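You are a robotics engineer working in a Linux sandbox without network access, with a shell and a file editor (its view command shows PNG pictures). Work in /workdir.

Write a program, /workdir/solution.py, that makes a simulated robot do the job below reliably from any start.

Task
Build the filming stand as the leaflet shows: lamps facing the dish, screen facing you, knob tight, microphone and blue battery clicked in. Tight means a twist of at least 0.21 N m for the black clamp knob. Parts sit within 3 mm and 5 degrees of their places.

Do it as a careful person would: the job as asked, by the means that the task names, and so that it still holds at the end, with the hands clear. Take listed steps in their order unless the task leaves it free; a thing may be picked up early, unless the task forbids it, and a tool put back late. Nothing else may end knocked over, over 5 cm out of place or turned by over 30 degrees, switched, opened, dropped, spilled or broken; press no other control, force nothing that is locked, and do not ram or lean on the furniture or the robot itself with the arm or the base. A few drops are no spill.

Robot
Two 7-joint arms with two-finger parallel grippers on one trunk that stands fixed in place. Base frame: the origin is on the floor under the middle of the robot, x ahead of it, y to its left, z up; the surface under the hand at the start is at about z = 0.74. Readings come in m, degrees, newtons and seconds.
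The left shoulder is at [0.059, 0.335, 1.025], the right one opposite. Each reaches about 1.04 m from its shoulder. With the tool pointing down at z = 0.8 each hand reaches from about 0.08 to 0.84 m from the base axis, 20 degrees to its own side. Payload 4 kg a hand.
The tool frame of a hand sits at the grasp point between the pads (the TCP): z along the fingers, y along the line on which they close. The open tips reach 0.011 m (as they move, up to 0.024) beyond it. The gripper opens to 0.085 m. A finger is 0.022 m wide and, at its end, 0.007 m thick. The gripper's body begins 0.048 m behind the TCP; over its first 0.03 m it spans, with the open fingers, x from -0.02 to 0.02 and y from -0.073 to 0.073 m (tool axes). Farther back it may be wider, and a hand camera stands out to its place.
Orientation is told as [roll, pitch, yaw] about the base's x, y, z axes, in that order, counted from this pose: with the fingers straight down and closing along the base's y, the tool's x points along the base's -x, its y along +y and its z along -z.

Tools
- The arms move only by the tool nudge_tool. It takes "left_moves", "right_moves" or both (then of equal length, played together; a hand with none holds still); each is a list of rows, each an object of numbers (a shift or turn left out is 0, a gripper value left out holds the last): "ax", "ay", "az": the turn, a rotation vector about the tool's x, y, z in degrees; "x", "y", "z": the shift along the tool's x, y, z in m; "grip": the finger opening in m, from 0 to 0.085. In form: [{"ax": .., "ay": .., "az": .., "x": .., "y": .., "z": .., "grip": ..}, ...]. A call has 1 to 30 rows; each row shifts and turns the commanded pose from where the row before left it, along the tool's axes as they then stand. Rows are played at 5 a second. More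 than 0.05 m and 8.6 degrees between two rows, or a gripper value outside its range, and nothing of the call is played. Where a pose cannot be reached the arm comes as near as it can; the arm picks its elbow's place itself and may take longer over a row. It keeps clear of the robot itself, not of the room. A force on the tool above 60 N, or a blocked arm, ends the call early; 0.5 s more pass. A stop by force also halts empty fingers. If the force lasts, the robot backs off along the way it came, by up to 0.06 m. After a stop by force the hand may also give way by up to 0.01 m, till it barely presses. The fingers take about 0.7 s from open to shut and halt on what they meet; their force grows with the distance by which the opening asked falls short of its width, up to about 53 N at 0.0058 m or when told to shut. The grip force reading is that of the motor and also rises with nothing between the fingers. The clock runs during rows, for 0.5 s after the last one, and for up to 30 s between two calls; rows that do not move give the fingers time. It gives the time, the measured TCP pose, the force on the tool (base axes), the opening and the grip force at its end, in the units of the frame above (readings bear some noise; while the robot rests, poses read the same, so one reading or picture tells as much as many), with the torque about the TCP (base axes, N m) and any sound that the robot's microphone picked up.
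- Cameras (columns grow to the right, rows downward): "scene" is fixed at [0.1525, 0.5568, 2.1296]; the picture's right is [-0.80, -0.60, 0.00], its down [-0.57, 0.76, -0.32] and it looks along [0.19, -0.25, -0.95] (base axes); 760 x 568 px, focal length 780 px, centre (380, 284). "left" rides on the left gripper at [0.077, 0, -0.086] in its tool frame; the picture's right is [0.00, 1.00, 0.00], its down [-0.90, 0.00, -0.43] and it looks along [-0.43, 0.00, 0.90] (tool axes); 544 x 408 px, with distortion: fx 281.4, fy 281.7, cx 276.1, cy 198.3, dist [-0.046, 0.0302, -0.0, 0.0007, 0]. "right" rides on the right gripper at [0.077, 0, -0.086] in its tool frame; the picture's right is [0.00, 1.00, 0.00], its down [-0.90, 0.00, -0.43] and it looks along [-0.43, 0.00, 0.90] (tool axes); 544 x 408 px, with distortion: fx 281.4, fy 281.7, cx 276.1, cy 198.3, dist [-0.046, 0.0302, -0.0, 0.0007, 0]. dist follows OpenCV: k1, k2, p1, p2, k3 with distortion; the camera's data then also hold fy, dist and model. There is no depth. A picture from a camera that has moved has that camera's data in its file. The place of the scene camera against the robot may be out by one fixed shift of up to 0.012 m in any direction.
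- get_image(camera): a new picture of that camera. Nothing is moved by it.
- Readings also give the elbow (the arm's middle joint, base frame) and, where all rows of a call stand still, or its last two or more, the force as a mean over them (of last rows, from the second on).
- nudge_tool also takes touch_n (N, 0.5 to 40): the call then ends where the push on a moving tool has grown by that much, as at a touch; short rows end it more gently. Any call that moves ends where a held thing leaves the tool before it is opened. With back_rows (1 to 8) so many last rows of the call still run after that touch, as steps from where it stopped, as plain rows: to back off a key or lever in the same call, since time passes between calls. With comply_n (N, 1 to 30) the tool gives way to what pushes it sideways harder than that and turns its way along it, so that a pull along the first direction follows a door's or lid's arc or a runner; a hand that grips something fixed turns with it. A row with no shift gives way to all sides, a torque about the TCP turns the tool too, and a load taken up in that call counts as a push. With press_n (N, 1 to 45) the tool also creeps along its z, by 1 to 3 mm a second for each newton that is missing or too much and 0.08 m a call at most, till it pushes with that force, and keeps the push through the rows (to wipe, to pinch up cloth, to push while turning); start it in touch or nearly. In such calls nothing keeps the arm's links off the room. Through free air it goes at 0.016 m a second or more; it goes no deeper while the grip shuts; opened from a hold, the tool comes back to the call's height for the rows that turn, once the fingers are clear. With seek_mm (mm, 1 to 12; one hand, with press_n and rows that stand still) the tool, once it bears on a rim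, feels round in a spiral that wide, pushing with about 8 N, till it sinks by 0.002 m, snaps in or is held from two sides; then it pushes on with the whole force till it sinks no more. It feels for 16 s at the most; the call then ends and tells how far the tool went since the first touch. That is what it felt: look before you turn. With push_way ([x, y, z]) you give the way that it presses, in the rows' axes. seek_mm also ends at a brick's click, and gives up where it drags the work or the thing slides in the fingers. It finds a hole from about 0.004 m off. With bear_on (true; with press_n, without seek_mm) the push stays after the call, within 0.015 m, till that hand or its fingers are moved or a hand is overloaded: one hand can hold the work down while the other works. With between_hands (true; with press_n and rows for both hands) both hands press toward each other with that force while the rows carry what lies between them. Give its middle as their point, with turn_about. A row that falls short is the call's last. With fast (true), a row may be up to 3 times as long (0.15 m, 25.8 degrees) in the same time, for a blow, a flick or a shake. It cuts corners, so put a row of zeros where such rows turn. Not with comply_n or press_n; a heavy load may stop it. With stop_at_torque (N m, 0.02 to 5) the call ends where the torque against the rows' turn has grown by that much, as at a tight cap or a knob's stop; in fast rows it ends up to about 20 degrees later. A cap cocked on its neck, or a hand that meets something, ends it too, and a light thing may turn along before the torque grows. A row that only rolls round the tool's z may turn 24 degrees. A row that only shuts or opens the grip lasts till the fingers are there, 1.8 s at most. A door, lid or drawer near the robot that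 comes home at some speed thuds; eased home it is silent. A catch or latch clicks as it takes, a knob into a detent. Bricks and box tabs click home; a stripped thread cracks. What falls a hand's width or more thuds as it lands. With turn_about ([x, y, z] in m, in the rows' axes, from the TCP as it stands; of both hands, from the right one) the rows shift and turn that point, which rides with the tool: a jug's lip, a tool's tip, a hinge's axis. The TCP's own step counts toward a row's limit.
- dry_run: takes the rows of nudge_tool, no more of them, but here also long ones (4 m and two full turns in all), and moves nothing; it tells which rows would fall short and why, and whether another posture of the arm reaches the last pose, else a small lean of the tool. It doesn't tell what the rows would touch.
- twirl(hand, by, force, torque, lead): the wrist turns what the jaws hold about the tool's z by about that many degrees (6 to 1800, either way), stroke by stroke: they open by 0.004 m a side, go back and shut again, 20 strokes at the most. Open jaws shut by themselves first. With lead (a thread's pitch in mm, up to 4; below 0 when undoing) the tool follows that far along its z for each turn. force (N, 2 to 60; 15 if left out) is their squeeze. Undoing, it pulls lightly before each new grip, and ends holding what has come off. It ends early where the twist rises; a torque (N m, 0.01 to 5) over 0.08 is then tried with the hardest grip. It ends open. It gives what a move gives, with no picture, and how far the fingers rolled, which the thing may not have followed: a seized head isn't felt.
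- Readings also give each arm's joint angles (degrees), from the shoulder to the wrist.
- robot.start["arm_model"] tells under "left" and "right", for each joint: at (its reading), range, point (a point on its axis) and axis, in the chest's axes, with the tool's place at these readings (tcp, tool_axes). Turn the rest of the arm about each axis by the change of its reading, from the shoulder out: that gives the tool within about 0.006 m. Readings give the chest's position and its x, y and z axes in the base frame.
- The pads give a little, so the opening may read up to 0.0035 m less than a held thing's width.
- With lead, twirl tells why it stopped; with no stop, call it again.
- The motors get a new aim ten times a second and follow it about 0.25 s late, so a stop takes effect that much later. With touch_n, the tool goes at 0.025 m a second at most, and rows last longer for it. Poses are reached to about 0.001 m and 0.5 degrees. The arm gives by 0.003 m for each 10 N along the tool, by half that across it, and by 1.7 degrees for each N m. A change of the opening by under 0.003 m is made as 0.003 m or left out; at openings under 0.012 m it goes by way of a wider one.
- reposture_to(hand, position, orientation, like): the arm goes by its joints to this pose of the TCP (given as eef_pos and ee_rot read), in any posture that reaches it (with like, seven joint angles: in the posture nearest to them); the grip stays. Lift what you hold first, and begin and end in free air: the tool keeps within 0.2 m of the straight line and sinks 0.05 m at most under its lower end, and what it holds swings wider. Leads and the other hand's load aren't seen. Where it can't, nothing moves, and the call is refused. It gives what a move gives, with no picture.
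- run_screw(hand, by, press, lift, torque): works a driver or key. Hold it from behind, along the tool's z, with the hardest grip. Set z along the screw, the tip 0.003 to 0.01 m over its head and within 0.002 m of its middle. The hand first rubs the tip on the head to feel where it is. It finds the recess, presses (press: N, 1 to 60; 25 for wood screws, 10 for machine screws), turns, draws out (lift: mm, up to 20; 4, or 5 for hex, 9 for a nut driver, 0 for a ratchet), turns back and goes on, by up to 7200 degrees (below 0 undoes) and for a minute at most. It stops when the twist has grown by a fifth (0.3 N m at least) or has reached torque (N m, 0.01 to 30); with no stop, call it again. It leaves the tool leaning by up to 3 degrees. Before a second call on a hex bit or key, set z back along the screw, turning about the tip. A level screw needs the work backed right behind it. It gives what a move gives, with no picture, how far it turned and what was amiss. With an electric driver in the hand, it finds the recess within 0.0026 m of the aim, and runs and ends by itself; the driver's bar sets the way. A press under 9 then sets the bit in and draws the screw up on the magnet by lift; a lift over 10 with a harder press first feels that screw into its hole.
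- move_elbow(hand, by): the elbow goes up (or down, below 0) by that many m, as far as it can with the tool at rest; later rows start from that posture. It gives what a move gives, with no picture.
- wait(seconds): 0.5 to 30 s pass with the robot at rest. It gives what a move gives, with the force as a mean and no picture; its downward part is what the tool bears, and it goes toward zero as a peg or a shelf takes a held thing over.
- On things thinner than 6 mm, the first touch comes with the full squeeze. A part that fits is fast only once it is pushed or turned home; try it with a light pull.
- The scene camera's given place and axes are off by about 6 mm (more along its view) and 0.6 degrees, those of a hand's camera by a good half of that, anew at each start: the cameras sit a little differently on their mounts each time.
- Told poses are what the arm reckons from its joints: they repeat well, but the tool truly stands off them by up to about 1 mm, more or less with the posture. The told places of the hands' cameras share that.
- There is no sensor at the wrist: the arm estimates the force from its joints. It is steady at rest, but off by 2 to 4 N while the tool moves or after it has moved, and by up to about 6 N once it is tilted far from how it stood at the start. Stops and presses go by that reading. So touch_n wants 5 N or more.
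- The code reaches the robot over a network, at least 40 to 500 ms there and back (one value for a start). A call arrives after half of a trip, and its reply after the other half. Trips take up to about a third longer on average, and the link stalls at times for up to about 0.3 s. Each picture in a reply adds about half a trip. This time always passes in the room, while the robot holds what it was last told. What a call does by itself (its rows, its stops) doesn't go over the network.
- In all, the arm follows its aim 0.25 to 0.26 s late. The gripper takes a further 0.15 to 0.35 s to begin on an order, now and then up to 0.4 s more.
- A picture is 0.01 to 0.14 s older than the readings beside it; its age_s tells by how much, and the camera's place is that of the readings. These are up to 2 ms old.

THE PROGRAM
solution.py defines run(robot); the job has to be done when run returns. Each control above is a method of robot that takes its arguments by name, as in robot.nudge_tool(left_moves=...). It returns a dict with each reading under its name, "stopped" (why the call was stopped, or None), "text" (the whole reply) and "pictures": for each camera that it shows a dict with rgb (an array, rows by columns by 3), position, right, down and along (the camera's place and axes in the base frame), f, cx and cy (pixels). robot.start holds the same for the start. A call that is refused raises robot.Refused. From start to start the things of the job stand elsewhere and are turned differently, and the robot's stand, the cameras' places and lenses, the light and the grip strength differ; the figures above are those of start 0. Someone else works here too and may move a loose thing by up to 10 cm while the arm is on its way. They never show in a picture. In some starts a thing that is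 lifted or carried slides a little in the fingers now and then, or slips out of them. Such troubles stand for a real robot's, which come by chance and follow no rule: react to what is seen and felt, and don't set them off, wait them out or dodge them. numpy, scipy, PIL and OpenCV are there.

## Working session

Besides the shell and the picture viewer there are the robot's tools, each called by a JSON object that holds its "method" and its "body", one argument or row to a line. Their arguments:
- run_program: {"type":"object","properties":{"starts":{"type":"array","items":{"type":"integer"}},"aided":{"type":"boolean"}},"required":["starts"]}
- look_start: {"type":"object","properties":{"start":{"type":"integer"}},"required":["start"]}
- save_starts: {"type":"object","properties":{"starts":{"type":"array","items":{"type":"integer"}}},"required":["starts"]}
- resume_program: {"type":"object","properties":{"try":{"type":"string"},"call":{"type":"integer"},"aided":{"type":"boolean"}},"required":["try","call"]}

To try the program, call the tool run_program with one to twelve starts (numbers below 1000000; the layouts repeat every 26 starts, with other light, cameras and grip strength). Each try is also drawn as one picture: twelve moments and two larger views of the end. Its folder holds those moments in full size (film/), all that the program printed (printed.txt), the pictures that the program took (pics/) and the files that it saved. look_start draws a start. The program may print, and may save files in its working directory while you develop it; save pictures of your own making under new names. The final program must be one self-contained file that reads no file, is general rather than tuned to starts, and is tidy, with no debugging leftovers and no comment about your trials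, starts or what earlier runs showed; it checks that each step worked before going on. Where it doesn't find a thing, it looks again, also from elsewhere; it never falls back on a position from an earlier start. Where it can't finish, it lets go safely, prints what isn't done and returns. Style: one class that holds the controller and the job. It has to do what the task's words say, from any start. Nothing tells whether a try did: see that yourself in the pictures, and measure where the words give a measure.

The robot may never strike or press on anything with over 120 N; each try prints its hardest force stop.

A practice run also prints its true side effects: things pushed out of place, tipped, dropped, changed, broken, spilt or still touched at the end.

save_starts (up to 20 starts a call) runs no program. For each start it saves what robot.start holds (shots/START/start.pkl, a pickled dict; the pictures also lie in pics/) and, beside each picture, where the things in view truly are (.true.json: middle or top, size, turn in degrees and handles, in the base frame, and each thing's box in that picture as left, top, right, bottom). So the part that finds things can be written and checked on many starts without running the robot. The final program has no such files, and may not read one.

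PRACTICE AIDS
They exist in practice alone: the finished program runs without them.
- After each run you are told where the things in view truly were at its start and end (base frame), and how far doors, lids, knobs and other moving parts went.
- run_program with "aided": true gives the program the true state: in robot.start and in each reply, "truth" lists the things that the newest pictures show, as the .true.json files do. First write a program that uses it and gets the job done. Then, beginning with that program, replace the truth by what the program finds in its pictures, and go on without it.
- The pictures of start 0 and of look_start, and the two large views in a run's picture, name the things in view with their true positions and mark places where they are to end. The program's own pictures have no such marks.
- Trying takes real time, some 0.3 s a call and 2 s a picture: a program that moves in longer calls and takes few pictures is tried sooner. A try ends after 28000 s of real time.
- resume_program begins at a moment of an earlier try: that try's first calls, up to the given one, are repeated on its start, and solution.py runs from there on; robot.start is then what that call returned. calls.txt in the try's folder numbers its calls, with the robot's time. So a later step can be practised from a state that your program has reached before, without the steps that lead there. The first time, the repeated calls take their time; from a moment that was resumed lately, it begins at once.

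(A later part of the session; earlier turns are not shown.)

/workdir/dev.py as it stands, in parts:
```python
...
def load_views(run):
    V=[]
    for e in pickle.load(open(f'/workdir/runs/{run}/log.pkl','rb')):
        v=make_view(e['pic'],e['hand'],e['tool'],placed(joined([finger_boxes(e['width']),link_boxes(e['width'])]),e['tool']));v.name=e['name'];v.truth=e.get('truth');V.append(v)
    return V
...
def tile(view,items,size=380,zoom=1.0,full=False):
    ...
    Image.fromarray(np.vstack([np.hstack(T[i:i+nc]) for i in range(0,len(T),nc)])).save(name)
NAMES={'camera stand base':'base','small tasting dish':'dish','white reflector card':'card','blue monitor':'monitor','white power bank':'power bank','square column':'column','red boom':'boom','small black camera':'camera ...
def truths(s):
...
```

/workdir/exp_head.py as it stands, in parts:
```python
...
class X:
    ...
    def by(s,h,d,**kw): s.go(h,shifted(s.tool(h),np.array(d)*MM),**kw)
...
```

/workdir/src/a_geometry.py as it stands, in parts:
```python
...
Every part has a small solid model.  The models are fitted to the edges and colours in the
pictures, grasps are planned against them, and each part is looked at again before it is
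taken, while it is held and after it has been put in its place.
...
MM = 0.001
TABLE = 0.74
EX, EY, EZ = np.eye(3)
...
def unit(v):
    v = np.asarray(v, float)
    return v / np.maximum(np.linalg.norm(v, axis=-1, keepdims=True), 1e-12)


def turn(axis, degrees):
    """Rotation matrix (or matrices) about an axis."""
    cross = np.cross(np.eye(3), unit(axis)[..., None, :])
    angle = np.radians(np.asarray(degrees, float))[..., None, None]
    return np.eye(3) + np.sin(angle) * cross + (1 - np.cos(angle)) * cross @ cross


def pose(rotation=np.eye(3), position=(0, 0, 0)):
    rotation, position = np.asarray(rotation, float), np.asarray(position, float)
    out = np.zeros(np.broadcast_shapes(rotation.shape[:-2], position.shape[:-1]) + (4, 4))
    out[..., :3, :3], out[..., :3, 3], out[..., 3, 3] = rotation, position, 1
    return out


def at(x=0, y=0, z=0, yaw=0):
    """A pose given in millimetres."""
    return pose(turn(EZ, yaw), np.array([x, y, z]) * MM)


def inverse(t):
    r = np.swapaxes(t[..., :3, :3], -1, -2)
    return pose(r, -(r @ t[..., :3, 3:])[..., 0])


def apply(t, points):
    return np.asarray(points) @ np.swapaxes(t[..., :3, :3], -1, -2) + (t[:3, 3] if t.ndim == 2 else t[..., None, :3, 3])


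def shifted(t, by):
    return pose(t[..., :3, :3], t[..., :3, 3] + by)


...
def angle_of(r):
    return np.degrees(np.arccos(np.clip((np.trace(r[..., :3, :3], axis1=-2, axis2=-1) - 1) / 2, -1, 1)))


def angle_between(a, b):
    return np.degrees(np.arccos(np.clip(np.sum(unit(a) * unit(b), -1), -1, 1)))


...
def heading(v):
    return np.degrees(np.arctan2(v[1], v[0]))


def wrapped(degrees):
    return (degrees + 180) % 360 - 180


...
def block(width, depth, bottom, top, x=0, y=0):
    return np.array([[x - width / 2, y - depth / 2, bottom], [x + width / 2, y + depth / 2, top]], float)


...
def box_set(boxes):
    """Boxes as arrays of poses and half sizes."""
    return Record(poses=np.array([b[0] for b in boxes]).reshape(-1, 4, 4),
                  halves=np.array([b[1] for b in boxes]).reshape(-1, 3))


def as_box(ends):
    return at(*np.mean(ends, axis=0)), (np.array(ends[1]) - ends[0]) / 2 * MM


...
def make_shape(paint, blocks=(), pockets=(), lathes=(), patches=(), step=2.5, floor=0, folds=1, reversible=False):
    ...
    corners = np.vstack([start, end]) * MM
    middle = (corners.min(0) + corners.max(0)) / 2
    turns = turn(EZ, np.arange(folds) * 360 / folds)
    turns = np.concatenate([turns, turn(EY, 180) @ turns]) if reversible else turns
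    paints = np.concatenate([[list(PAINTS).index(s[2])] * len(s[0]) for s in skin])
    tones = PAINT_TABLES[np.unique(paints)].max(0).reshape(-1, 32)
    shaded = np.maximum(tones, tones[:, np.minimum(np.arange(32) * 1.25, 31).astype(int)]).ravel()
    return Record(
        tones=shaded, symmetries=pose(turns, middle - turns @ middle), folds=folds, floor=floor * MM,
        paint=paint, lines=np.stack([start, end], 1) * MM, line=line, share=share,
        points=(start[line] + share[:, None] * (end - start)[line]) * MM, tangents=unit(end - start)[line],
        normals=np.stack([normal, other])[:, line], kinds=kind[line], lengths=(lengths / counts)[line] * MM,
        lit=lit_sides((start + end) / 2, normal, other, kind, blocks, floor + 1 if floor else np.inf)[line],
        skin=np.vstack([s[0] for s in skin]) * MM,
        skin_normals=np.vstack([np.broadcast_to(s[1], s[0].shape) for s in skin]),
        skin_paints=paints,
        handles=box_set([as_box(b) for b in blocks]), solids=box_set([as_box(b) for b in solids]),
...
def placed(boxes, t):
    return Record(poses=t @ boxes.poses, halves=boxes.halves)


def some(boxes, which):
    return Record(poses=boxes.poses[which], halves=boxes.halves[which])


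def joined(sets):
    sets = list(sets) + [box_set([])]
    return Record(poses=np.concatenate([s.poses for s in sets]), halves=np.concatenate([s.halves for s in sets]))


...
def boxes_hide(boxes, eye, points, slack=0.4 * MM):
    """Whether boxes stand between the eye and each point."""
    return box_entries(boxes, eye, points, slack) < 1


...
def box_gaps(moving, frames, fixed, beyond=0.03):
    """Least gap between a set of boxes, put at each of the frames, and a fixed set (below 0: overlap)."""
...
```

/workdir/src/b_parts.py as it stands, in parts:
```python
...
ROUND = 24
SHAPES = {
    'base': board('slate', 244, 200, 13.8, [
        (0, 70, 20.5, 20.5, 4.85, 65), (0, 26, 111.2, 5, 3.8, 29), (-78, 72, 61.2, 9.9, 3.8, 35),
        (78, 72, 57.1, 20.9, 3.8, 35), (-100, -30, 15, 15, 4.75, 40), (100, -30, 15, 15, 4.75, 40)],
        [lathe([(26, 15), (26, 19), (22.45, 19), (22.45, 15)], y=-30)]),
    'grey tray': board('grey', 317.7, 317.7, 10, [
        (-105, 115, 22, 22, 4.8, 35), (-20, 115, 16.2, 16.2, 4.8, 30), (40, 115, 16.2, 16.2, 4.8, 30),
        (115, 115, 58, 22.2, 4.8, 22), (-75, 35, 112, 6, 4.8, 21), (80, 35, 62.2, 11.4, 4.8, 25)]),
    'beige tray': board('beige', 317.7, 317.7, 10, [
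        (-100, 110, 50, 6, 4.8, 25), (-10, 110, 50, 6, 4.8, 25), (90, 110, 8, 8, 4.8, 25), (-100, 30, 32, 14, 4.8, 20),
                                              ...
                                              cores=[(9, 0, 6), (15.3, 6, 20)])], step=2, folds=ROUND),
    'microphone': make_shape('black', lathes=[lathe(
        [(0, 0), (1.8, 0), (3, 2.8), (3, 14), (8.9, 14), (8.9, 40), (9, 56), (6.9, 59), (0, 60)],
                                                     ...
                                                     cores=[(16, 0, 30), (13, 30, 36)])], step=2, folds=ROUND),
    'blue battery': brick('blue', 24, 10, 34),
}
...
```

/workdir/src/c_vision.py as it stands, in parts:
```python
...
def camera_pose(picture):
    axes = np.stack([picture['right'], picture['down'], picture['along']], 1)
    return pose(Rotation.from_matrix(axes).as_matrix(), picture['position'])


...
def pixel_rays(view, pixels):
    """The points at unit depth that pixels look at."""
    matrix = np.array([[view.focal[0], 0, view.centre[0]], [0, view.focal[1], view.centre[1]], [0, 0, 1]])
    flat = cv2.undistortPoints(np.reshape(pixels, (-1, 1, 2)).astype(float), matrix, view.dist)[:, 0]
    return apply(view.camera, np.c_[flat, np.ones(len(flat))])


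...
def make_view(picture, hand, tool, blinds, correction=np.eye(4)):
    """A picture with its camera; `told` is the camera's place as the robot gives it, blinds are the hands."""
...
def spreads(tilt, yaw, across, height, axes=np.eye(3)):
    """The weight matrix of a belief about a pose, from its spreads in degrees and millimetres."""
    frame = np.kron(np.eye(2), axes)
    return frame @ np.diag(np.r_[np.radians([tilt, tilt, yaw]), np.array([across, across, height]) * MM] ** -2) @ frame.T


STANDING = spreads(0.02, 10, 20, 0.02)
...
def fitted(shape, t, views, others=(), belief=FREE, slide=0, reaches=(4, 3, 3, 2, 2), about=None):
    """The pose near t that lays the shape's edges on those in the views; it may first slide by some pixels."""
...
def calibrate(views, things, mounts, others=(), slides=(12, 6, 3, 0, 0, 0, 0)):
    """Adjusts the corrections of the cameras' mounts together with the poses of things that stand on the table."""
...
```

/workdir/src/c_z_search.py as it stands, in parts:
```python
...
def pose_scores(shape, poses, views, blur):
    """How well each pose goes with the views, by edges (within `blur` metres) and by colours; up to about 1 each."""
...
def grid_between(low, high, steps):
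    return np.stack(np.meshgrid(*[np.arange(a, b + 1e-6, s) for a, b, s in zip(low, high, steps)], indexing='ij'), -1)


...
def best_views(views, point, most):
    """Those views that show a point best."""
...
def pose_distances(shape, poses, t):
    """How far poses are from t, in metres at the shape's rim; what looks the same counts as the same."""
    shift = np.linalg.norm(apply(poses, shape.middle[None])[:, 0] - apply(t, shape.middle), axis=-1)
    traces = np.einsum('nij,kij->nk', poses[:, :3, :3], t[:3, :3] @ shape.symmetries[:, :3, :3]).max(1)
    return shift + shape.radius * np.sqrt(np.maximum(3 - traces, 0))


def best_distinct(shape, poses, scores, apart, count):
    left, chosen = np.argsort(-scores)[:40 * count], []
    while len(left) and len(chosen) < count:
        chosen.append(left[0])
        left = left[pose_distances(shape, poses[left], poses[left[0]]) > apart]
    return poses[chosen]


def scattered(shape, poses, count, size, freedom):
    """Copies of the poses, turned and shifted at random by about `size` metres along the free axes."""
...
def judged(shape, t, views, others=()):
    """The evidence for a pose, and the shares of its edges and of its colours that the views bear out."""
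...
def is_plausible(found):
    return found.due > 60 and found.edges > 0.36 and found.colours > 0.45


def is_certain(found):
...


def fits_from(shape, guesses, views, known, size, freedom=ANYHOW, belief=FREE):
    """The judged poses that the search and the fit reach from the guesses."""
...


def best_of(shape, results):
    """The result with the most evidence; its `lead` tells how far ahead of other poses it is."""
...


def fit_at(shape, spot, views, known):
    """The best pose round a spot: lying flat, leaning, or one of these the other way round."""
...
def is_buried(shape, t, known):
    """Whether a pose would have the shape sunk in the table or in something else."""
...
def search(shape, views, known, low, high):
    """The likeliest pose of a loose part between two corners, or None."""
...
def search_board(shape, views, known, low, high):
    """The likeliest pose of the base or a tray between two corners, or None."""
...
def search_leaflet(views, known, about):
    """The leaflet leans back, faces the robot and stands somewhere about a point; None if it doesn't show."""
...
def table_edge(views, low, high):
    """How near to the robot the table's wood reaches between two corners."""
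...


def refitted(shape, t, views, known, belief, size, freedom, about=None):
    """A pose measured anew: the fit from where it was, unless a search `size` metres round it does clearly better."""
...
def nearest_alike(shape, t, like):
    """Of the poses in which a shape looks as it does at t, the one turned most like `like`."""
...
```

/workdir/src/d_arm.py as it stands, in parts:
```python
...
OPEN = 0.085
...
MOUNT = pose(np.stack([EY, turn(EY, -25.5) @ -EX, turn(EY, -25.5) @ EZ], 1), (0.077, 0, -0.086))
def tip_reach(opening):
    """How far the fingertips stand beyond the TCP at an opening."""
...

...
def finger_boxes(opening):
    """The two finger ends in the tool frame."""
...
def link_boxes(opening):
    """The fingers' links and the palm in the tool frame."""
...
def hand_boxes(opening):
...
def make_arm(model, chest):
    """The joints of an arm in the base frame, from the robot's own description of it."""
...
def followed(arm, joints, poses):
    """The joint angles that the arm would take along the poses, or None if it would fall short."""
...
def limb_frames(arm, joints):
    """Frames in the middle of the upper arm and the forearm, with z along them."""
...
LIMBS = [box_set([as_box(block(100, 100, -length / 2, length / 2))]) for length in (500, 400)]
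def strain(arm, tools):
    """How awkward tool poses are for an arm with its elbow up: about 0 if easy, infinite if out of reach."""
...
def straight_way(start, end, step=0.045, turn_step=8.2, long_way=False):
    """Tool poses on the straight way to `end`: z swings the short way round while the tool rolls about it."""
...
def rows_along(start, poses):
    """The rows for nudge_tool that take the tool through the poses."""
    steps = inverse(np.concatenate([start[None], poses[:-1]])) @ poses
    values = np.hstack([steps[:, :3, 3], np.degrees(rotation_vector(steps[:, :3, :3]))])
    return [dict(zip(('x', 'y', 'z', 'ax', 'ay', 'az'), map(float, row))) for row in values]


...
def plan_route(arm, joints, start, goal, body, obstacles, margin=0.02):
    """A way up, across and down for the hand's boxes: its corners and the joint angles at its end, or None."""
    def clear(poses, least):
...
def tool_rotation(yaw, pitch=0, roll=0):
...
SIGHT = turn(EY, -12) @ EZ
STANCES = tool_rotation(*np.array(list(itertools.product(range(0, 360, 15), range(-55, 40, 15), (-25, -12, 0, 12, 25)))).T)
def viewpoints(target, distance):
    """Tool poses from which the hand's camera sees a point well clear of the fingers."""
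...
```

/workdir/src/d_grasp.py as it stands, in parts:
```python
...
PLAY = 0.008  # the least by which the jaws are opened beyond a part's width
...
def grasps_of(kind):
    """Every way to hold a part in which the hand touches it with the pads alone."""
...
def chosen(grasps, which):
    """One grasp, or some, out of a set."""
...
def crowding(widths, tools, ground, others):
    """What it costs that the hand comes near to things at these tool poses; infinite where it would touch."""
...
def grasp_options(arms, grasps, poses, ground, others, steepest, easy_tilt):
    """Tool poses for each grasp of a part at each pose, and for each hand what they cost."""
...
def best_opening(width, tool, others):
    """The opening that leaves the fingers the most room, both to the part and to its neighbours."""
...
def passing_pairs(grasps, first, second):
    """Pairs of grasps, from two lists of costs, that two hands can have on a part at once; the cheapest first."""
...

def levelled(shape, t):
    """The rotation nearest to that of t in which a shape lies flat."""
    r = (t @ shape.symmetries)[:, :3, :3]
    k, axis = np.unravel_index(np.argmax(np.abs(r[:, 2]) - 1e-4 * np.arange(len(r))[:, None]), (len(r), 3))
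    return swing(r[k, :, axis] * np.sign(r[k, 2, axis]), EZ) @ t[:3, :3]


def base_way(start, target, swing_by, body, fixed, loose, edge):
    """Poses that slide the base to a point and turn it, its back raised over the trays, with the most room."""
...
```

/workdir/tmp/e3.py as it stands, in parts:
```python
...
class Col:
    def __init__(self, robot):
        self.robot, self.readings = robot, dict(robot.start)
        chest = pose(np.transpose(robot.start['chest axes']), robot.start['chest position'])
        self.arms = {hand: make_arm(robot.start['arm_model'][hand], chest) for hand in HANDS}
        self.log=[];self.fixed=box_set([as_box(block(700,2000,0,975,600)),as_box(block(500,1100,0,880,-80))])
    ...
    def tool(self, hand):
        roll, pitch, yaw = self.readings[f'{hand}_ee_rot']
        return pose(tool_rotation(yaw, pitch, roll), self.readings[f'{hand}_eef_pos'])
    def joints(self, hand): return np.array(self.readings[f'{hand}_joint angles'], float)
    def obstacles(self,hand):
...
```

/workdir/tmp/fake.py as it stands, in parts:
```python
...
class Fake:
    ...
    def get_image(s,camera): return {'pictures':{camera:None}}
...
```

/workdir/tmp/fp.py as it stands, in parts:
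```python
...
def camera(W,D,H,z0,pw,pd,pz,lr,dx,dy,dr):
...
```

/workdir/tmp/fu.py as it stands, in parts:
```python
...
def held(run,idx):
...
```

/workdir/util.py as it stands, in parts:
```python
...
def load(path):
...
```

```bash
cd /workdir && cat > src/e_job.py <<'E'


# ---------------------------------------------------------------------------------------------
# The job.
# ---------------------------------------------------------------------------------------------

def leaflet_step(name, kind, host, seat, depth, clicks=False, press=(0, 0)):
    """A part's seat in its host, how deep it goes in and where on its top it is pushed home (millimetres)."""
    top = SHAPES[kind].corners[:, 2].max()
    return Record(name=name, kind=kind, host=host, seat=seat, depth=depth * MM, clicks=clicks,
                  press=np.array([press[0] * MM, press[1] * MM, top]))


STEPS = [
    leaflet_step('reflector card', 'card', 'base', at(0, 26, 15), 14),
    leaflet_step('dish', 'dish', 'base', at(0, -30, 15), 4),
    leaflet_step('monitor', 'monitor', 'base', at(-78, 72, 15), 20),
    leaflet_step('power bank', 'power bank', 'base', at(78, 72, 15), 20),
    leaflet_step('left stalk', 'stalk', 'base', at(-100, -30, 15), 25),
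    leaflet_step('right stalk', 'stalk', 'base', at(100, -30, 15), 25),
    leaflet_step('left lamp', 'head', 'left stalk', at(3, 0, 70, 90), 20),
    leaflet_step('right lamp', 'head', 'right stalk', at(-3, 0, 70, -90), 20),
    leaflet_step('left diffuser', 'diffuser', 'left lamp', at(0, -12.65, 4.5), 45.5),
    leaflet_step('right diffuser', 'diffuser', 'right lamp', at(0, -12.65, 4.5), 45.5),
    leaflet_step('left lamp battery', 'yellow battery', 'left lamp', at(0, 5, 28), 22),
    leaflet_step('right lamp battery', 'yellow battery', 'right lamp', at(0, 5, 28), 22),
    leaflet_step('column', 'column', 'base', at(0, 70, 15), 50),
    leaflet_step('boom', 'boom', 'column', at(0, -32.5, 146), 24, press=(0, 50)),
    leaflet_step('knob', 'knob', 'boom', at(0, 32.5, 32), 8),
    leaflet_step('microphone', 'microphone', 'boom', at(0, 80.3, 18), 14, clicks=True),
    leaflet_step('camera', 'camera', 'boom', at(0, -67.5, 1.2), 18),
    leaflet_step('windshield', 'windshield', 'microphone', at(0, 0, 34), 26),
    leaflet_step('blue battery', 'blue battery', 'camera', at(0, 0, 25), 22, clicks=True),
]
HOLDERS = [('card', 'grey tray', at(-75, 35, 10)), ('monitor', 'grey tray', at(80, 35, 10)),
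           ('column', 'grey tray', at(-105, 115, 10)), ('stalk', 'grey tray', at(-20, 115, 10)),
           ('stalk', 'grey tray', at(40, 115, 10)), ('diffuser', 'beige tray', at(-100, 110, 10)),
           ('diffuser', 'beige tray', at(-10, 110, 10))]
SEARCH_ORDER = ['boom', 'dish', 'windshield', 'yellow battery', 'blue battery', 'monitor', 'head', 'camera',
                'microphone', 'knob', 'card', 'power bank', 'diffuser', 'column', 'stalk']
KNOB_PITCH, KNOB_TWIST = 1.25, 0.36
FACING_YAW = -90

HANDS = ('left', 'right')
OTHER = {'left': 'right', 'right': 'left'}
SIDE = {'left': 1, 'right': -1}
RESTS = {hand: pose(tool_rotation(90 * side), (0.40, 0.54 * side + 0.04, 1.09)) for hand, side in SIDE.items()}
ROOM = box_set([as_box(block(1100, 2400, 0, TABLE / MM, 750)), as_box(block(500, 1100, 0, 880, -80))])
LYING = spreads(1, 4, 4, 0.6)
SEATED = spreads(0.8, 1.5, 1.5, 0.3)


class StandBuilder:
    """Drives the robot, keeps track of where everything is, and works through the leaflet."""

    def __init__(self, robot):
        self.robot, self.readings = robot, dict(robot.start)
        chest = pose(np.transpose(robot.start['chest axes']), robot.start['chest position'])
        self.arms = {hand: make_arm(robot.start['arm_model'][hand], chest) for hand in HANDS}
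        self.tools = {hand: self.read_tool(hand) for hand in HANDS}
        self.told_mounts = {hand: [] for hand in HANDS}
        self.corrections = {hand: np.eye(4) for hand in HANDS}
        self.furniture, self.parts, self.built, self.held = {}, [], {}, {}
        self.unseen = box_set([as_box(block(900, 2000, 0, 975, 700))])
        self.edge = None

    # ----- The robot's state ------------------------------------------------------------------

    def read_tool(self, hand):
        roll, pitch, yaw = self.readings[f'{hand}_ee_rot']
        return pose(tool_rotation(yaw, pitch, roll), self.readings[f'{hand}_eef_pos'])

    def set_tool(self, hand, tool):
        self.tools[hand] = tool
        if hand in self.held:
            self.held[hand].pose = tool @ inverse(self.held[hand].grasp.pose)

    def joints(self, hand):
        return np.array(self.readings[f'{hand}_joint angles'], float)

    def opening(self, hand):
        return float(np.clip(self.readings[f'{hand}_width'], 0, OPEN))

    def call(self, control, **arguments):
        try:
            reply = getattr(self.robot, control)(**arguments)
        except self.robot.Refused as refusal:
            raise RuntimeError(f'{control} was refused: {refusal}') from refusal
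        self.readings.update(reply)
        for hand in HANDS:
            self.set_tool(hand, self.read_tool(hand))
        return reply

    def check_hold(self, hand):
        """Raises if the hand should hold a part and its fingers have shut further than that allows."""
        part = self.held.get(hand)
        if part and self.opening(hand) < max(0.3 * part.grasp.width, part.grasp.width - 0.008):
            del self.held[hand]
            part.doubtful = True
            raise RuntimeError(f'the {part.kind} slipped out of the {hand} hand')

    # ----- What stands where --------------------------------------------------------------------

    def things(self, *without):
        everything = [*self.furniture.values(), *self.parts]
        return [thing for thing in everything if thing.pose is not None and not any(thing is other for other in without)]

    def known(self, *without):
        return [(thing.shape, thing.pose) for thing in self.things(*without)]

    def scenery(self, *without):
        """The boxes of the ground (table and plates) and of everything that stands on it."""
        ground, others = [ROOM], [self.unseen]
        for thing in self.things(*without):
            boxes = placed(thing.shape.hull, thing.pose)
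            plates = int(thing.shape.floor > 0)
            ground.append(some(boxes, slice(plates)))
            others.append(some(boxes, slice(plates, None)))
        return joined(ground), joined(others)

    def arm_boxes(self, hand):
        frames = limb_frames(self.arms[hand], self.joints(hand)[None])[0]
        return joined([placed(hand_boxes(self.opening(hand)), self.tools[hand]), *map(placed, LIMBS, frames)])

    def obstacles(self, hand):
        return joined([*self.scenery(self.held.get(hand)), self.arm_boxes(OTHER[hand])])

    def body(self, hand):
        """The boxes of the hand and of what it holds, in the tool frame."""
        part = self.held.get(hand)
        return loaded_hand(part.shape, part.grasp) if part else hand_boxes(self.opening(hand))

    def add_part(self, kind, t):
        self.parts.append(Record(kind=kind, shape=SHAPES[kind], pose=t, doubtful=t is None, grasp=None))
        return self.parts[-1]

    def is_loose(self, part):
        return not any(part is other for other in [*self.built.values(), *self.held.values()])

    def move_stand(self, name, t):
        """Notes a new pose for a built part; whatever is built on it goes along."""
        change = t @ inverse(self.built[name].pose)
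        for step in STEPS:
            if step.host == name and step.name in self.built:
                self.move_stand(step.name, change @ self.built[step.name].pose)
        self.built[name].pose = t

    # ----- Moving -----------------------------------------------------------------------------

    def play(self, hand, rows, **options):
        """Plays rows for one hand and tells why they were stopped, if they were."""
        stopped = None
        while rows and not stopped:
            stopped = self.call('nudge_tool', **{f'{hand}_moves': rows[:30]}, **options)['stopped']
            rows = rows[30:]
        self.check_hold(hand)
        return stopped

    def shift_to(self, hand, goal, step=0.02, opening=None):
        """A short straight move through free air."""
        rows = [] if opening is None else [{'grip': opening}]
        stopped = self.play(hand, rows + rows_along(self.tools[hand], straight_way(self.tools[hand], goal, step, 6)) + [{}])
        if stopped:
            raise RuntimeError(f'the {hand} hand was stopped: {stopped}')

    def feel_to(self, hand, goal, force=8):
        """A slow straight move that ends at a touch; tells by how much it fell short."""
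        self.play(hand, rows_along(self.tools[hand], straight_way(self.tools[hand], goal, 0.004, 1.5)), touch_n=force)
        return np.linalg.norm(goal[:3, 3] - self.tools[hand][:3, 3])

    def grip(self, hand, opening):
        self.call('nudge_tool', **{f'{hand}_moves': [{'grip': opening}, {}]})

    def let_go(self, hand):
        part = self.held.pop(hand)
        self.grip(hand, best_opening(part.grasp.width, self.tools[hand], self.scenery(part)[1]))

    def rise(self, hand, least=0.03):
        """Goes straight up until the hand and its load are clear of everything."""
        goal = cleared(self.body(hand), self.tools[hand], joined(self.scenery(self.held.get(hand))), least)
        self.shift_to(hand, goal, 0.012 if hand in self.held else 0.025)

    def route(self, hand, goal):
        return plan_route(self.arms[hand], self.joints(hand), self.tools[hand], goal, self.body(hand), self.obstacles(hand))

    def follow(self, hand, route):
        loaded = hand in self.held
        pace, rows = (0.04, 8.2) if loaded else (0.07, 17), []
        for start, end, long_way in route.legs:
            if np.abs(start - end).max() > 1e-6:
                rows += rows_along(start, straight_way(start, end, *pace, long_way)) + [{}]
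        stopped = self.play(hand, rows + [{}], fast=not loaded)
        miss = inverse(route.legs[-1][1]) @ self.tools[hand]
        if stopped or np.linalg.norm(miss[:3, 3]) > 0.012 or angle_of(miss) > 6:
            raise RuntimeError(f'the {hand} hand did not arrive: {stopped or "it fell short"}')

    def travel(self, hand, goal):
        """Takes the hand to a pose clear of things, by way of its resting posture if need be."""
        route = self.route(hand, goal)
        if route is None:
            self.unwind(hand)
            route = self.route(hand, goal)
        if route is None:
            raise RuntimeError(f'there is no way for the {hand} hand')
        self.follow(hand, route)

    def unwind(self, hand):
        """Brings the arm back to an easy posture at its side."""
        route = self.route(hand, RESTS[hand])
        if route:
            self.follow(hand, route)
        else:
            self.shift_to(hand, shifted(self.tools[hand], max(1.1 - self.tools[hand][2, 3], 0) * EZ), 0.03)
        self.call('reposture_to', hand=hand, position=RESTS[hand][:3, 3].tolist(), orientation=[0, 0, 90 * SIDE[hand]],
                  like=[SIDE[hand] * angle for angle in (-25, 0, 0, 0, 0, 0, 65)] + np.array([0, 20, 0, 85, 0, 75, 0]))
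        self.check_hold(hand)

    def rest(self, hand):
        if np.linalg.norm(self.tools[hand][:3, 3] - RESTS[hand][:3, 3]) > 0.03:
            self.travel(hand, RESTS[hand])

    # ----- Looking ----------------------------------------------------------------------------

    def view_of(self, hand, picture):
        told = camera_pose(picture)
        self.told_mounts[hand].append(inverse(self.read_tool(hand)) @ told)
        mount = np.median(self.told_mounts[hand], 0)
        self.set_tool(hand, told @ inverse(pose(Rotation.from_matrix(mount[:3, :3]).as_matrix(), mount[:3, 3])))
        fingers = placed(joined([finger_boxes(self.opening(hand)), link_boxes(self.opening(hand))]), self.tools[hand])
        return make_view(picture, hand, self.tools[hand], joined([fingers, self.arm_boxes(OTHER[hand])]), self.corrections[hand])

    def look(self, hand):
        return self.view_of(hand, self.robot.get_image(camera=hand)['pictures'][hand])

    def look_at(self, hand, target, distance, sight=-EZ, yaw=None):
        """A list with a view of a point, taken roughly along `sight`; empty if there is no way to take one."""
        if self.opening(hand) < OPEN - 0.005:
            self.grip(hand, OPEN)
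        tools = np.concatenate([viewpoints(target, distance * more) for more in (1, 1.25)])
        like = self.tools[hand][:3, :3] if yaw is None else tool_rotation(yaw, -10)
        costs = (0.3 * strain(self.arms[hand], tools) + (angle_between(tools[:, :3, :3] @ SIGHT, sight) / 14) ** 2
                 + (angle_of(like.T @ tools[:, :3, :3]) / (70 if yaw is None else 20)) ** 2 + 2 * (np.arange(len(tools)) >= len(STANCES)))
        order = np.argsort(costs)[:min(np.isfinite(costs).sum(), 400)]
        for k in order[box_gaps(hand_boxes(OPEN), tools[order], self.obstacles(hand)) > 0.021][:12]:
            route = self.route(hand, tools[k])
            if route:
                self.follow(hand, route)
                return [self.look(hand)]
        return []

    def look_round(self, target, distance, count=3, slant=28):
        """Views of a point from several sides, by the hand on its side."""
        hand = 'left' if target[1] > 0.02 else 'right'
        self.rest(OTHER[hand])
        ways = turn(EZ, CHANCE.uniform(-20, 20) + (np.arange(count) - (count - 1) / 2) * 270 / count) @ turn(EY, -slant) @ -EZ
        return [view for way in ways for view in self.look_at(hand, target, distance, way)]

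    def survey(self, offset=0):
        """Views of both trays, of the table round them and of the base."""
        views = []
        for hand, tray in zip(HANDS, (self.furniture['grey tray'], self.furniture['beige tray'])):
            self.rest(OTHER[hand])
            for k in range(4):
                yaw = SIDE[hand] * (90 * k + offset)
                for side in (-1, 1) if k < 2 else (1, -1):
                    views += self.look_at(hand, tray.pose[:3, 3] + 0.02 * EX + side * 0.14 * turn(EZ, yaw) @ EX, 0.35, yaw=yaw)
                if k < 3:
                    views += self.look_at(hand, self.built['base'].pose[:3, 3], 0.3, yaw=yaw + 20 * SIDE[hand])
        return views

    def work_area(self):
        """Two corners of the part of the table where the kit may lie."""
        trays = np.array([self.furniture[name].pose[:2, 3] for name in ('grey tray', 'beige tray')])
        return np.array([self.edge - 0.02, trays[:, 1].min() - 0.36]), trays.max(0) + (0.33, 0.33)

    def find_furniture(self):
        """Finds the trays, the base and the leaflet from high above, and returns the views."""
        views = [self.view_of(hand, self.robot.start['pictures'][hand]) for hand in HANDS]
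        for yaw, pitch, out in ((25, -5, 0.2), (-20, -25, 0.22), (70, -10, 0.3), (0, 5, 0.4)):
            for hand in HANDS:
                self.travel(hand, pose(tool_rotation(SIDE[hand] * (yaw + 25 * (yaw <= 0)), pitch), (0.42, 0.05 + SIDE[hand] * out, 1.14)))
                views.append(self.look(hand))
            if len(views) < 6:
                continue
            for name in ('beige tray', 'grey tray', 'base', 'leaflet'):
                if name not in self.furniture and (name != 'leaflet' or len(self.furniture) == 3):
                    middle = np.mean([thing.pose[:2, 3] for thing in self.things()] or [0], 0)
                    t = (search_leaflet(views, self.known(), middle + (0.26, 0)) if name == 'leaflet'
                         else search_board(SHAPES[name], views, self.known(), (0.3, -0.7), (0.95, 0.8)))
                    if t is not None:
                        self.furniture[name] = Record(kind=name, shape=SHAPES[name], pose=t, doubtful=False, grasp=None)
            if len(self.furniture) == 4:
                self.built['base'] = self.furniture['base']
                return views
        raise RuntimeError('the trays, the base and the leaflet were not all found')

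    def find_everything(self):
        """Surveys the table, calibrates the cameras on the trays and the base, and finds the parts."""
        views = self.find_furniture()
        expected = [(kind, self.furniture[tray].pose @ place) for kind, tray, place in HOLDERS]
        self.unseen = joined([box_set([as_box(block(900, 2000, 0, 865, 700))])] + [placed(SHAPES[kind].hull, t) for kind, t in expected])
        views += self.survey()
        calibrate(views, [self.furniture[name] for name in ('base', 'grey tray', 'beige tray')], self.corrections, self.known()[3:])
        leaflet, middle = self.furniture['leaflet'], self.built['base'].pose[:3, 3]
        again = search_leaflet(views, self.known(leaflet), leaflet.pose[:2, 3])
        leaflet.pose = leaflet.pose if again is None else again
        self.edge = table_edge(views, (0.2, middle[1] - 0.45), (middle[0], middle[1] + 0.45))
        for kind, tray, place in HOLDERS:
            shape, t = SHAPES[kind], self.furniture[tray].pose @ place
            guesses = scattered(shape, np.array([t, t @ at(yaw=180)]), 100, 0.002, ANYHOW)
            found = best_of(shape, fits_from(shape, guesses, best_views(views, apply(t, shape.middle), 8), self.known(), MM, belief=spreads(1, 3, 2, 0.2)))
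            self.add_part(kind, found.pose if is_plausible(found) and pose_distances(shape, found.pose[None], t)[0] < 2.1 * shape.radius else None)
        for kind in SEARCH_ORDER:
            while sum(part.kind == kind for part in self.parts) < sum(step.kind == kind for step in STEPS):
                self.add_part(kind, None)
        missing = sorted((part for part in self.parts if part.pose is None), key=lambda part: SEARCH_ORDER.index(part.kind))
        results = [self.find_in(part, views, *self.work_area()) for part in missing]
        self.unseen = box_set([])
        for part, found in zip(missing, results):
            if found and not self.is_settled(part, found):
                self.look_closer(part)

    def find_in(self, part, views, low, high):
        """Searches the views for a part between two corners of the table, and notes what comes of it."""
        found = search(part.shape, views, self.known(part), [*low, TABLE + 0.007], [*high, TABLE + 0.007 + min(1.3 * part.shape.radius, 0.05)])
        part.pose, part.doubtful = found and found.pose, not found
        return found

    @staticmethod
    def is_settled(part, found):
        return is_certain(found) and found.lead > 0.25

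    def look_closer(self, part):
        """Makes sure of a part's pose from near by."""
        middle = apply(part.pose, part.shape.middle)
        views = self.look_round(middle, 0.17 + part.shape.radius, slant=33)
        if len(views) > 1:
            found = fit_at(part.shape, middle, views, self.known(part))
            again = judged(part.shape, fitted(part.shape, part.pose, views, self.known(part)), views, self.known(part))
            found = max((found, again), key=lambda result: result.evidence)
            good = is_plausible(found) and found.edges > 0.42 and not is_buried(part.shape, found.pose, self.known(part))
            part.pose, part.doubtful = found.pose if good else None, not good

    def find_again(self, part):
        """Looks for a part that isn't where it was thought to be: first near there, then on the whole table."""
        for attempt in range(0 if part.pose is not None else 1, 3):
            if attempt == 0:
                middle = apply(part.pose, part.shape.middle) * (1, 1, 0) + TABLE * EZ
                part.pose = None
                views, area = self.look_round(middle, 0.32, 4, 22), (middle[:2] - 0.2, middle[:2] + 0.2)
            else:
                views, area = self.survey(25 * attempt), self.work_area()
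            found = self.find_in(part, views, *area)
            if found and not self.is_settled(part, found):
                self.look_closer(part)
            if not part.doubtful:
                return
        raise RuntimeError(f'the {part.kind} is nowhere to be seen')

    def see_held(self, hand, view):
        """Measures how the held part sits between the pads."""
        part, tool = self.held[hand], self.tools[hand]
        axes = tool[:3, :3]
        freedom = np.diag([0.0, 1, 0, 1, 0, 1]) @ np.kron(np.eye(2), axes.T)
        belief = spreads(2 if part.kind == 'dish' else 0.5, 2, 1.2, 0.4, axes[:, [2, 0, 1]])
        found = refitted(part.shape, part.pose, [view], self.known(part), belief, 0.008, freedom, apply(tool, 0.01 * EZ))
        if found.edges < 0.25:
            raise RuntimeError(f'the {part.kind} does not sit in the hand as it should')
        part.pose, part.grasp.pose = found.pose, inverse(found.pose) @ tool

    def see_stand(self, view, host):
        """Measures the base, and the built part that is to take the next one."""
        for name in dict.fromkeys(('base', host)):
            thing = self.built[name]
            belief, freedom = (spreads(0.02, 1, 2, 0.02), ON_TABLE) if name == 'base' else (SEATED, np.diag([0.2, 0.2, 0.3, 1, 1, 0]))
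            found = refitted(thing.shape, thing.pose, [view], self.known(thing), belief, 0.003, freedom)
            if found.edges > 0.3 and found.due > 100:
                self.move_stand(name, found.pose)
            elif found.due > 500 and name == 'base':
                thing.doubtful = True
                raise RuntimeError('the base is not where it was')

    def find_base_again(self):
        base = self.built['base']
        middle = base.pose[:3, 3]
        views = self.look_round(middle, 0.36, 3, 22)
        others = [(thing.shape, thing.pose) for thing in self.things() if self.is_loose(thing)]
        guesses = scattered(base.shape, base.pose[None], 3000, 0.05, np.diag([0, 0, 0.6, 1, 1, 0]))
        found = best_of(base.shape, fits_from(base.shape, guesses, views, others, 0.015, ON_TABLE, STANDING))
        if found.edges < 0.35:
            raise RuntimeError('the base was not found again')
        self.move_stand('base', found.pose)
        base.doubtful = False

    # ----- Planning how to take a part ------------------------------------------------------------

    def can_go(self, hand, part, grasp, tools, obstacles, loaded=False):
        """Whether an arm can come down on each of the tool poses in turn, holding the part from the first on."""
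        arm, joints, now = self.arms[hand], self.joints(hand), self.tools[hand]
        carrying = loaded_hand(part.shape, grasp)
        for tool in tools:
            about = obstacles if loaded else joined([obstacles, placed(part.shape.hull, tool @ inverse(grasp.pose))])
            body = carrying if loaded else hand_boxes(OPEN)
            above, after = cleared(body, tool, about), cleared(carrying, tool, obstacles)
            route = plan_route(arm, joints, now, above, body, about)
            down = straight_way(above, tool, 0.01)
            if route is None or box_gaps(hand_boxes(min(grasp.width + PLAY, OPEN)), down, obstacles).min() < 0.5 * MM:
                return False
            track = followed(arm, route.joints, np.concatenate([down[::3], straight_way(tool, after, 0.03)]))
            if track is None:
                return False
            joints, now, loaded = track[-1], after, True
        return True

    def plan_transfer(self, part, goals, extra, usable=None, without=()):
        """How to get a part to one of the goal poses: with one hand, or by passing it to the other; or None."""
        grasps, (ground, others) = grasps_of(part.kind), self.scenery(part, *without)
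        obstacles, starts = joined([ground, others]), part.pose[None]
        if part.shape.folds == ROUND:
            level = np.cross(EZ, part.pose[:3, 2]) + 1e-6 * EY
            starts = nearest_alike(part.shape, part.pose, pose(np.stack([np.cross(level, part.pose[:3, 2]), level, part.pose[:3, 2]], 1))) @ part.shape.symmetries
        picks = grasp_options(self.arms, grasps, starts, ground, others, 70, 45)
        if not any(np.isfinite(costs).any() for costs in picks.costs.values()):
            return None
        places = grasp_options(self.arms, grasps, goals, ground, others, 62, 28)
        for hand in HANDS:
            picks.costs[hand] += grasps.cost[:, None] + 0.4 * (angle_of(inverse(self.tools[hand]) @ picks.tools) / 180) ** 2
            places.costs[hand] += extra + (0 if usable is None else np.where(usable, 0, np.inf)[:, None])
        passing = None
        for _ in range(40):
            totals = {hand: picks.costs[hand].min(1) + places.costs[hand].min(1) for hand in HANDS}
            hand = min(HANDS, key=lambda h: totals[h].min())
            g = np.argmin(totals[hand])
            if totals[hand][g] > 7 and passing is None:
                passing = self.plan_passing(part, grasps, starts, goals, picks, places, obstacles) or False
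            if not np.isfinite(totals[hand][g]) or (passing and passing.cost < totals[hand][g]):
                break
            s, grasp = np.argmin(picks.costs[hand][g]), chosen(grasps, g)
            p = np.argmin(places.costs[hand][g] + 0.6 * (angle_of(inverse(starts[s]) @ goals) / 180) ** 2)
            if self.can_go(hand, part, grasp, [picks.tools[g, s], places.tools[g, p]], obstacles):
                return Record(cost=totals[hand][g], hand=hand, grasp=grasp, start=starts[s], goal=goals[p], second=None)
            failed, k = (places, p) if self.can_go(hand, part, grasp, [picks.tools[g, s]], obstacles) else (picks, s)
            apart = inverse(failed.tools[g, k]) @ failed.tools
            failed.costs[hand][(angle_of(apart) < 10) & (np.linalg.norm(apart[..., :3, 3], axis=-1) < 0.012)] = np.inf
        return passing or None

    def plan_passing(self, part, grasps, starts, goals, picks, places, obstacles):
        """A plan in which one hand lifts the part and the other takes it over in the air, or None."""
        pairs = [(cost, giver, a, b) for giver in HANDS
                 for cost, a, b in passing_pairs(grasps, picks.costs[giver].min(1), places.costs[OTHER[giver]].min(1) + grasps.cost)]
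        for cost, giver, a, b in sorted(pairs)[:10]:
            taker, first, second = OTHER[giver], chosen(grasps, a), chosen(grasps, b)
            s, p = np.argmin(picks.costs[giver][a]), np.argmin(places.costs[taker][b])
            for meeting in meeting_poses(self.arms, {giver: first, taker: second}, part.shape, obstacles)[:4]:
                if (self.can_go(giver, part, first, [picks.tools[a, s], meeting @ first.pose], obstacles)
                        and self.can_go(taker, part, second, [meeting @ second.pose, places.tools[b, p]], obstacles)):
                    return Record(cost=cost + 4, hand=giver, grasp=first, start=starts[s], goal=goals[p], second=second, meeting=meeting)
        return None

    def spare_places(self, part):
        """Poses in which the part would lie flat on a free patch of a tray, and what each costs."""
        grid = grid_between((-0.12, -0.12, 0), (0.12, 0.12, 0), (0.03, 0.03, 1)).reshape(-1, 3)
        spots = np.vstack([apply(self.furniture[name].pose, grid + SHAPES[name].floor * EZ) for name in ('grey tray', 'beige tray')])
        r = turn(EZ, np.arange(0, 360, 30)) @ levelled(part.shape, part.pose)
        lying = pose(r, -((part.shape.corners - part.shape.middle) @ r[0, 2]).min() * EZ - r @ part.shape.middle)
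        goals = shifted(lying, spots[:, None]).reshape(-1, 4, 4)
        gaps = box_gaps(part.shape.hull, goals, self.scenery(part)[1], 0.05)
        middles = np.repeat(spots, len(r), 0)
        rim = np.tile(np.repeat(np.abs(grid).max(1), len(r)), 2) + 0.8 * part.shape.radius - 0.13
        costs = (((0.05 - gaps) / 0.02) ** 2 + (np.maximum(rim, 0) / 0.02) ** 2
                 + 3 * np.linalg.norm(middles - part.pose[:3, 3], axis=1)
                 + (np.maximum(0.24 - np.abs(middles[:, 1] - self.built['base'].pose[1, 3]), 0) / 0.03) ** 2)
        best = np.argsort(np.where(gaps > 0.01, costs, np.inf))[:min(np.sum(gaps > 0.01), 30)]
        return goals[best], costs[best]

    # ----- Taking, passing and putting down -------------------------------------------------------

    def close_on(self, hand, part, grasp):
        """Shuts the fingers on a part and notes how it is held."""
        self.grip(hand, max(grasp.width - 0.003, 0) if grasp.edgewise else 0)
        if not max(0.3 * grasp.width, grasp.width - 0.006) < self.opening(hand) < grasp.width + 0.005:
            self.grip(hand, min(grasp.width + 0.016, OPEN))
            raise RuntimeError(f'the {hand} hand did not get hold of the {part.kind}')
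        short = (inverse(part.pose @ grasp.pose) @ self.tools[hand])[:3, 3] * (1, 0, 1)
        part.grasp = Record(**{**vars(grasp), 'pose': grasp.pose @ pose(position=short)})
        self.held[hand] = part

    def take(self, hand, part, grasp):
        """Looks at a part from above, comes down round it and grips it."""
        self.rest(OTHER[hand])
        if self.opening(hand) < OPEN - 0.005:
            self.grip(hand, OPEN)
        above = cleared(hand_boxes(OPEN), part.pose @ grasp.pose, joined(self.scenery()))
        self.travel(hand, above)
        view, part.doubtful = self.look(hand), True
        belief, freedom = (STANDING, ON_TABLE) if part.shape.floor else (LYING, np.diag([0.2, 0.2, 1, 1, 1, 0]))
        found = refitted(part.shape, part.pose, [view], self.known(part), belief, 0.003, freedom)
        if found.edges < 0.33 or found.colours < 0.25 or found.moved > 0.008:
            raise RuntimeError(f'the {part.kind} is not as it was')
        part.pose = found.pose
        tool = part.pose @ grasp.pose
        opening = best_opening(grasp.width, tool, self.scenery(part)[1])
        self.shift_to(hand, shifted(tool, (above[2, 3] - tool[2, 3]) * EZ), opening=opening)
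        if self.feel_to(hand, tool) > 0.004:
            raise RuntimeError(f'the {hand} hand met something on its way down to the {part.kind}')
        self.close_on(hand, part, grasp)
        part.doubtful = False

    def pass_over(self, giver, plan):
        """Holds the part out, and lets the other hand take it."""
        part, taker = self.held[giver], OTHER[giver]
        self.travel(giver, plan.meeting @ part.grasp.pose)
        self.see_held(giver, self.look(giver))
        back = pose(position=-0.06 * EZ)
        if self.opening(taker) < OPEN - 0.005:
            self.grip(taker, OPEN)
        self.travel(taker, part.pose @ plan.second.pose @ back)
        found = refitted(part.shape, part.pose, [self.look(taker)], self.known(part), spreads(1, 1, 1.2, 1.2), 0.002, ANYHOW)
        if found.edges > 0.3:
            part.grasp.pose = inverse(found.pose) @ self.tools[giver]
            part.pose = found.pose
        tool = part.pose @ plan.second.pose
        self.shift_to(taker, tool @ back, opening=min(plan.second.width + 0.014, OPEN))
        if self.feel_to(taker, tool) > 0.004:
            raise RuntimeError(f'the {taker} hand could not reach round the {part.kind}')
        self.check_hold(giver)
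        width = part.grasp.width
        self.close_on(taker, part, plan.second)
        del self.held[giver]
        self.grip(giver, min(width + 0.014, OPEN))
        self.shift_to(giver, self.tools[giver] @ back, 0.012)
        self.check_hold(taker)
        self.rest(giver)

    def fetch(self, part, plan):
        """Carries out a plan as far as holding the part in the hand that is to place it, and returns that hand."""
        part.pose = plan.start
        self.take(plan.hand, part, plan.grasp)
        self.rise(plan.hand)
        if plan.second is None:
            return plan.hand
        self.pass_over(plan.hand, plan)
        return OTHER[plan.hand]

    def put_down(self, hand, goal):
        part = self.held[hand]
        self.travel(hand, cleared(self.body(hand), goal @ part.grasp.pose, joined(self.scenery(part))))
        self.feel_to(hand, shifted(goal @ part.grasp.pose, -0.012 * EZ), 6)
        self.let_go(hand)
        part.doubtful = True
        self.rise(hand, 0.05)

    def set_aside(self, part):
        """Takes a part that is in the way to a free patch of a tray."""
        plan = self.plan_transfer(part, *self.spare_places(part))
        if plan is None:
            raise RuntimeError(f'the {part.kind} is in the way and cannot be moved')
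        self.put_down(self.fetch(part, plan), plan.goal)
        self.find_again(part)

    def free_hand(self, hand):
        """After a trouble: puts down what the hand holds, or else opens it, and takes it clear."""
        part = self.held.get(hand)
        if part and part.shape.floor:
            self.let_go(hand)
            part.doubtful = True
        elif part:
            self.rise(hand, 0.01)
            goals, extra = self.spare_places(part)
            grasp = Record(**{name: np.array([value]) for name, value in vars(part.grasp).items()})
            options = grasp_options({hand: self.arms[hand]}, grasp, goals, *self.scenery(part), 85, 45)
            costs, obstacles = options.costs[hand][0] + extra, joined(self.scenery(part))
            for k in np.argsort(costs)[:12]:
                if np.isfinite(costs[k]) and self.can_go(hand, part, part.grasp, [options.tools[0, k]], obstacles, True):
                    return self.put_down(hand, goals[k])
            return self.put_down(hand, shifted(part.pose, apply(goals[0], part.shape.middle) - apply(part.pose, part.shape.middle)))
        if box_gaps(self.body(hand), self.tools[hand], joined(self.scenery()))[0] < 0.015:
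            self.rise(hand)

    # ----- The leaflet's steps --------------------------------------------------------------------

    def place_base(self):
        """Slides the base within easy reach and turns its front to the robot."""
        base = self.built['base']
        trays = [self.furniture[name].pose[:3, 3] for name in ('grey tray', 'beige tray')]
        while True:
            amiss = wrapped(FACING_YAW - heading(base.pose[:3, 0]))
            target = np.array([max(self.edge + 0.112, min(base.pose[0, 3], 0.55)), np.mean(trays, 0)[1]])
            if abs(amiss) < 10 and base.pose[0, 3] < target[0] + 0.025:
                return
            hand, grasp, way, blocking = self.plan_base(target, amiss)
            if not blocking:
                break
            self.set_aside(blocking[0])
        self.take(hand, base, grasp)
        tools = way @ base.grasp.pose
        tools[:, 2, 3] += 0.0005 * angle_between(way[:, :3, 2], EZ)
        path = np.concatenate([straight_way(a, b, 0.008, 3) for a, b in zip([self.tools[hand], *tools], tools)])
        self.play(hand, rows_along(self.tools[hand], path) + [{}, {}])
        self.let_go(hand)
        base.pose = pose(turn(EZ, heading(base.pose[:3, 0])), [*base.pose[:2, 3], TABLE])
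        self.rise(hand, 0.05)
        self.find_base_again()
        if abs(wrapped(FACING_YAW - heading(base.pose[:3, 0]))) > 10 or base.pose[0, 3] > target[0] + 0.025:
            raise RuntimeError('the base did not come all the way')

    def plan_base(self, target, amiss):
        """The hand, the grasp and the way for the base, and the loose parts that lie in that way."""
        base, grasps = self.built['base'], grasps_of('base')
        fixed = joined(placed(thing.shape.hull, thing.pose) for thing in self.furniture.values() if thing is not base)
        loose = [part for part in self.parts if part.pose is not None]
        boxes = [placed(part.shape.hull, part.pose) for part in loose]
        swings = [amiss] + [amiss - 360 * np.sign(amiss)] * (abs(amiss) > 150)
        ways = sorted((base_way(base.pose, target, by, base.shape.hull, fixed, joined(boxes), self.edge) for by in swings), key=lambda way: way[0])
        ground, others = self.scenery(base)
        grasps = chosen(grasps, (grasps.cost < 0.4) & (grasps.pose[:, 2, 2] < -0.8))
        for _, way in ways:
            options = grasp_options(self.arms, grasps, way[::3], ground, joined([others, some(placed(base.shape.hull, base.pose), [])]), 45, 25)
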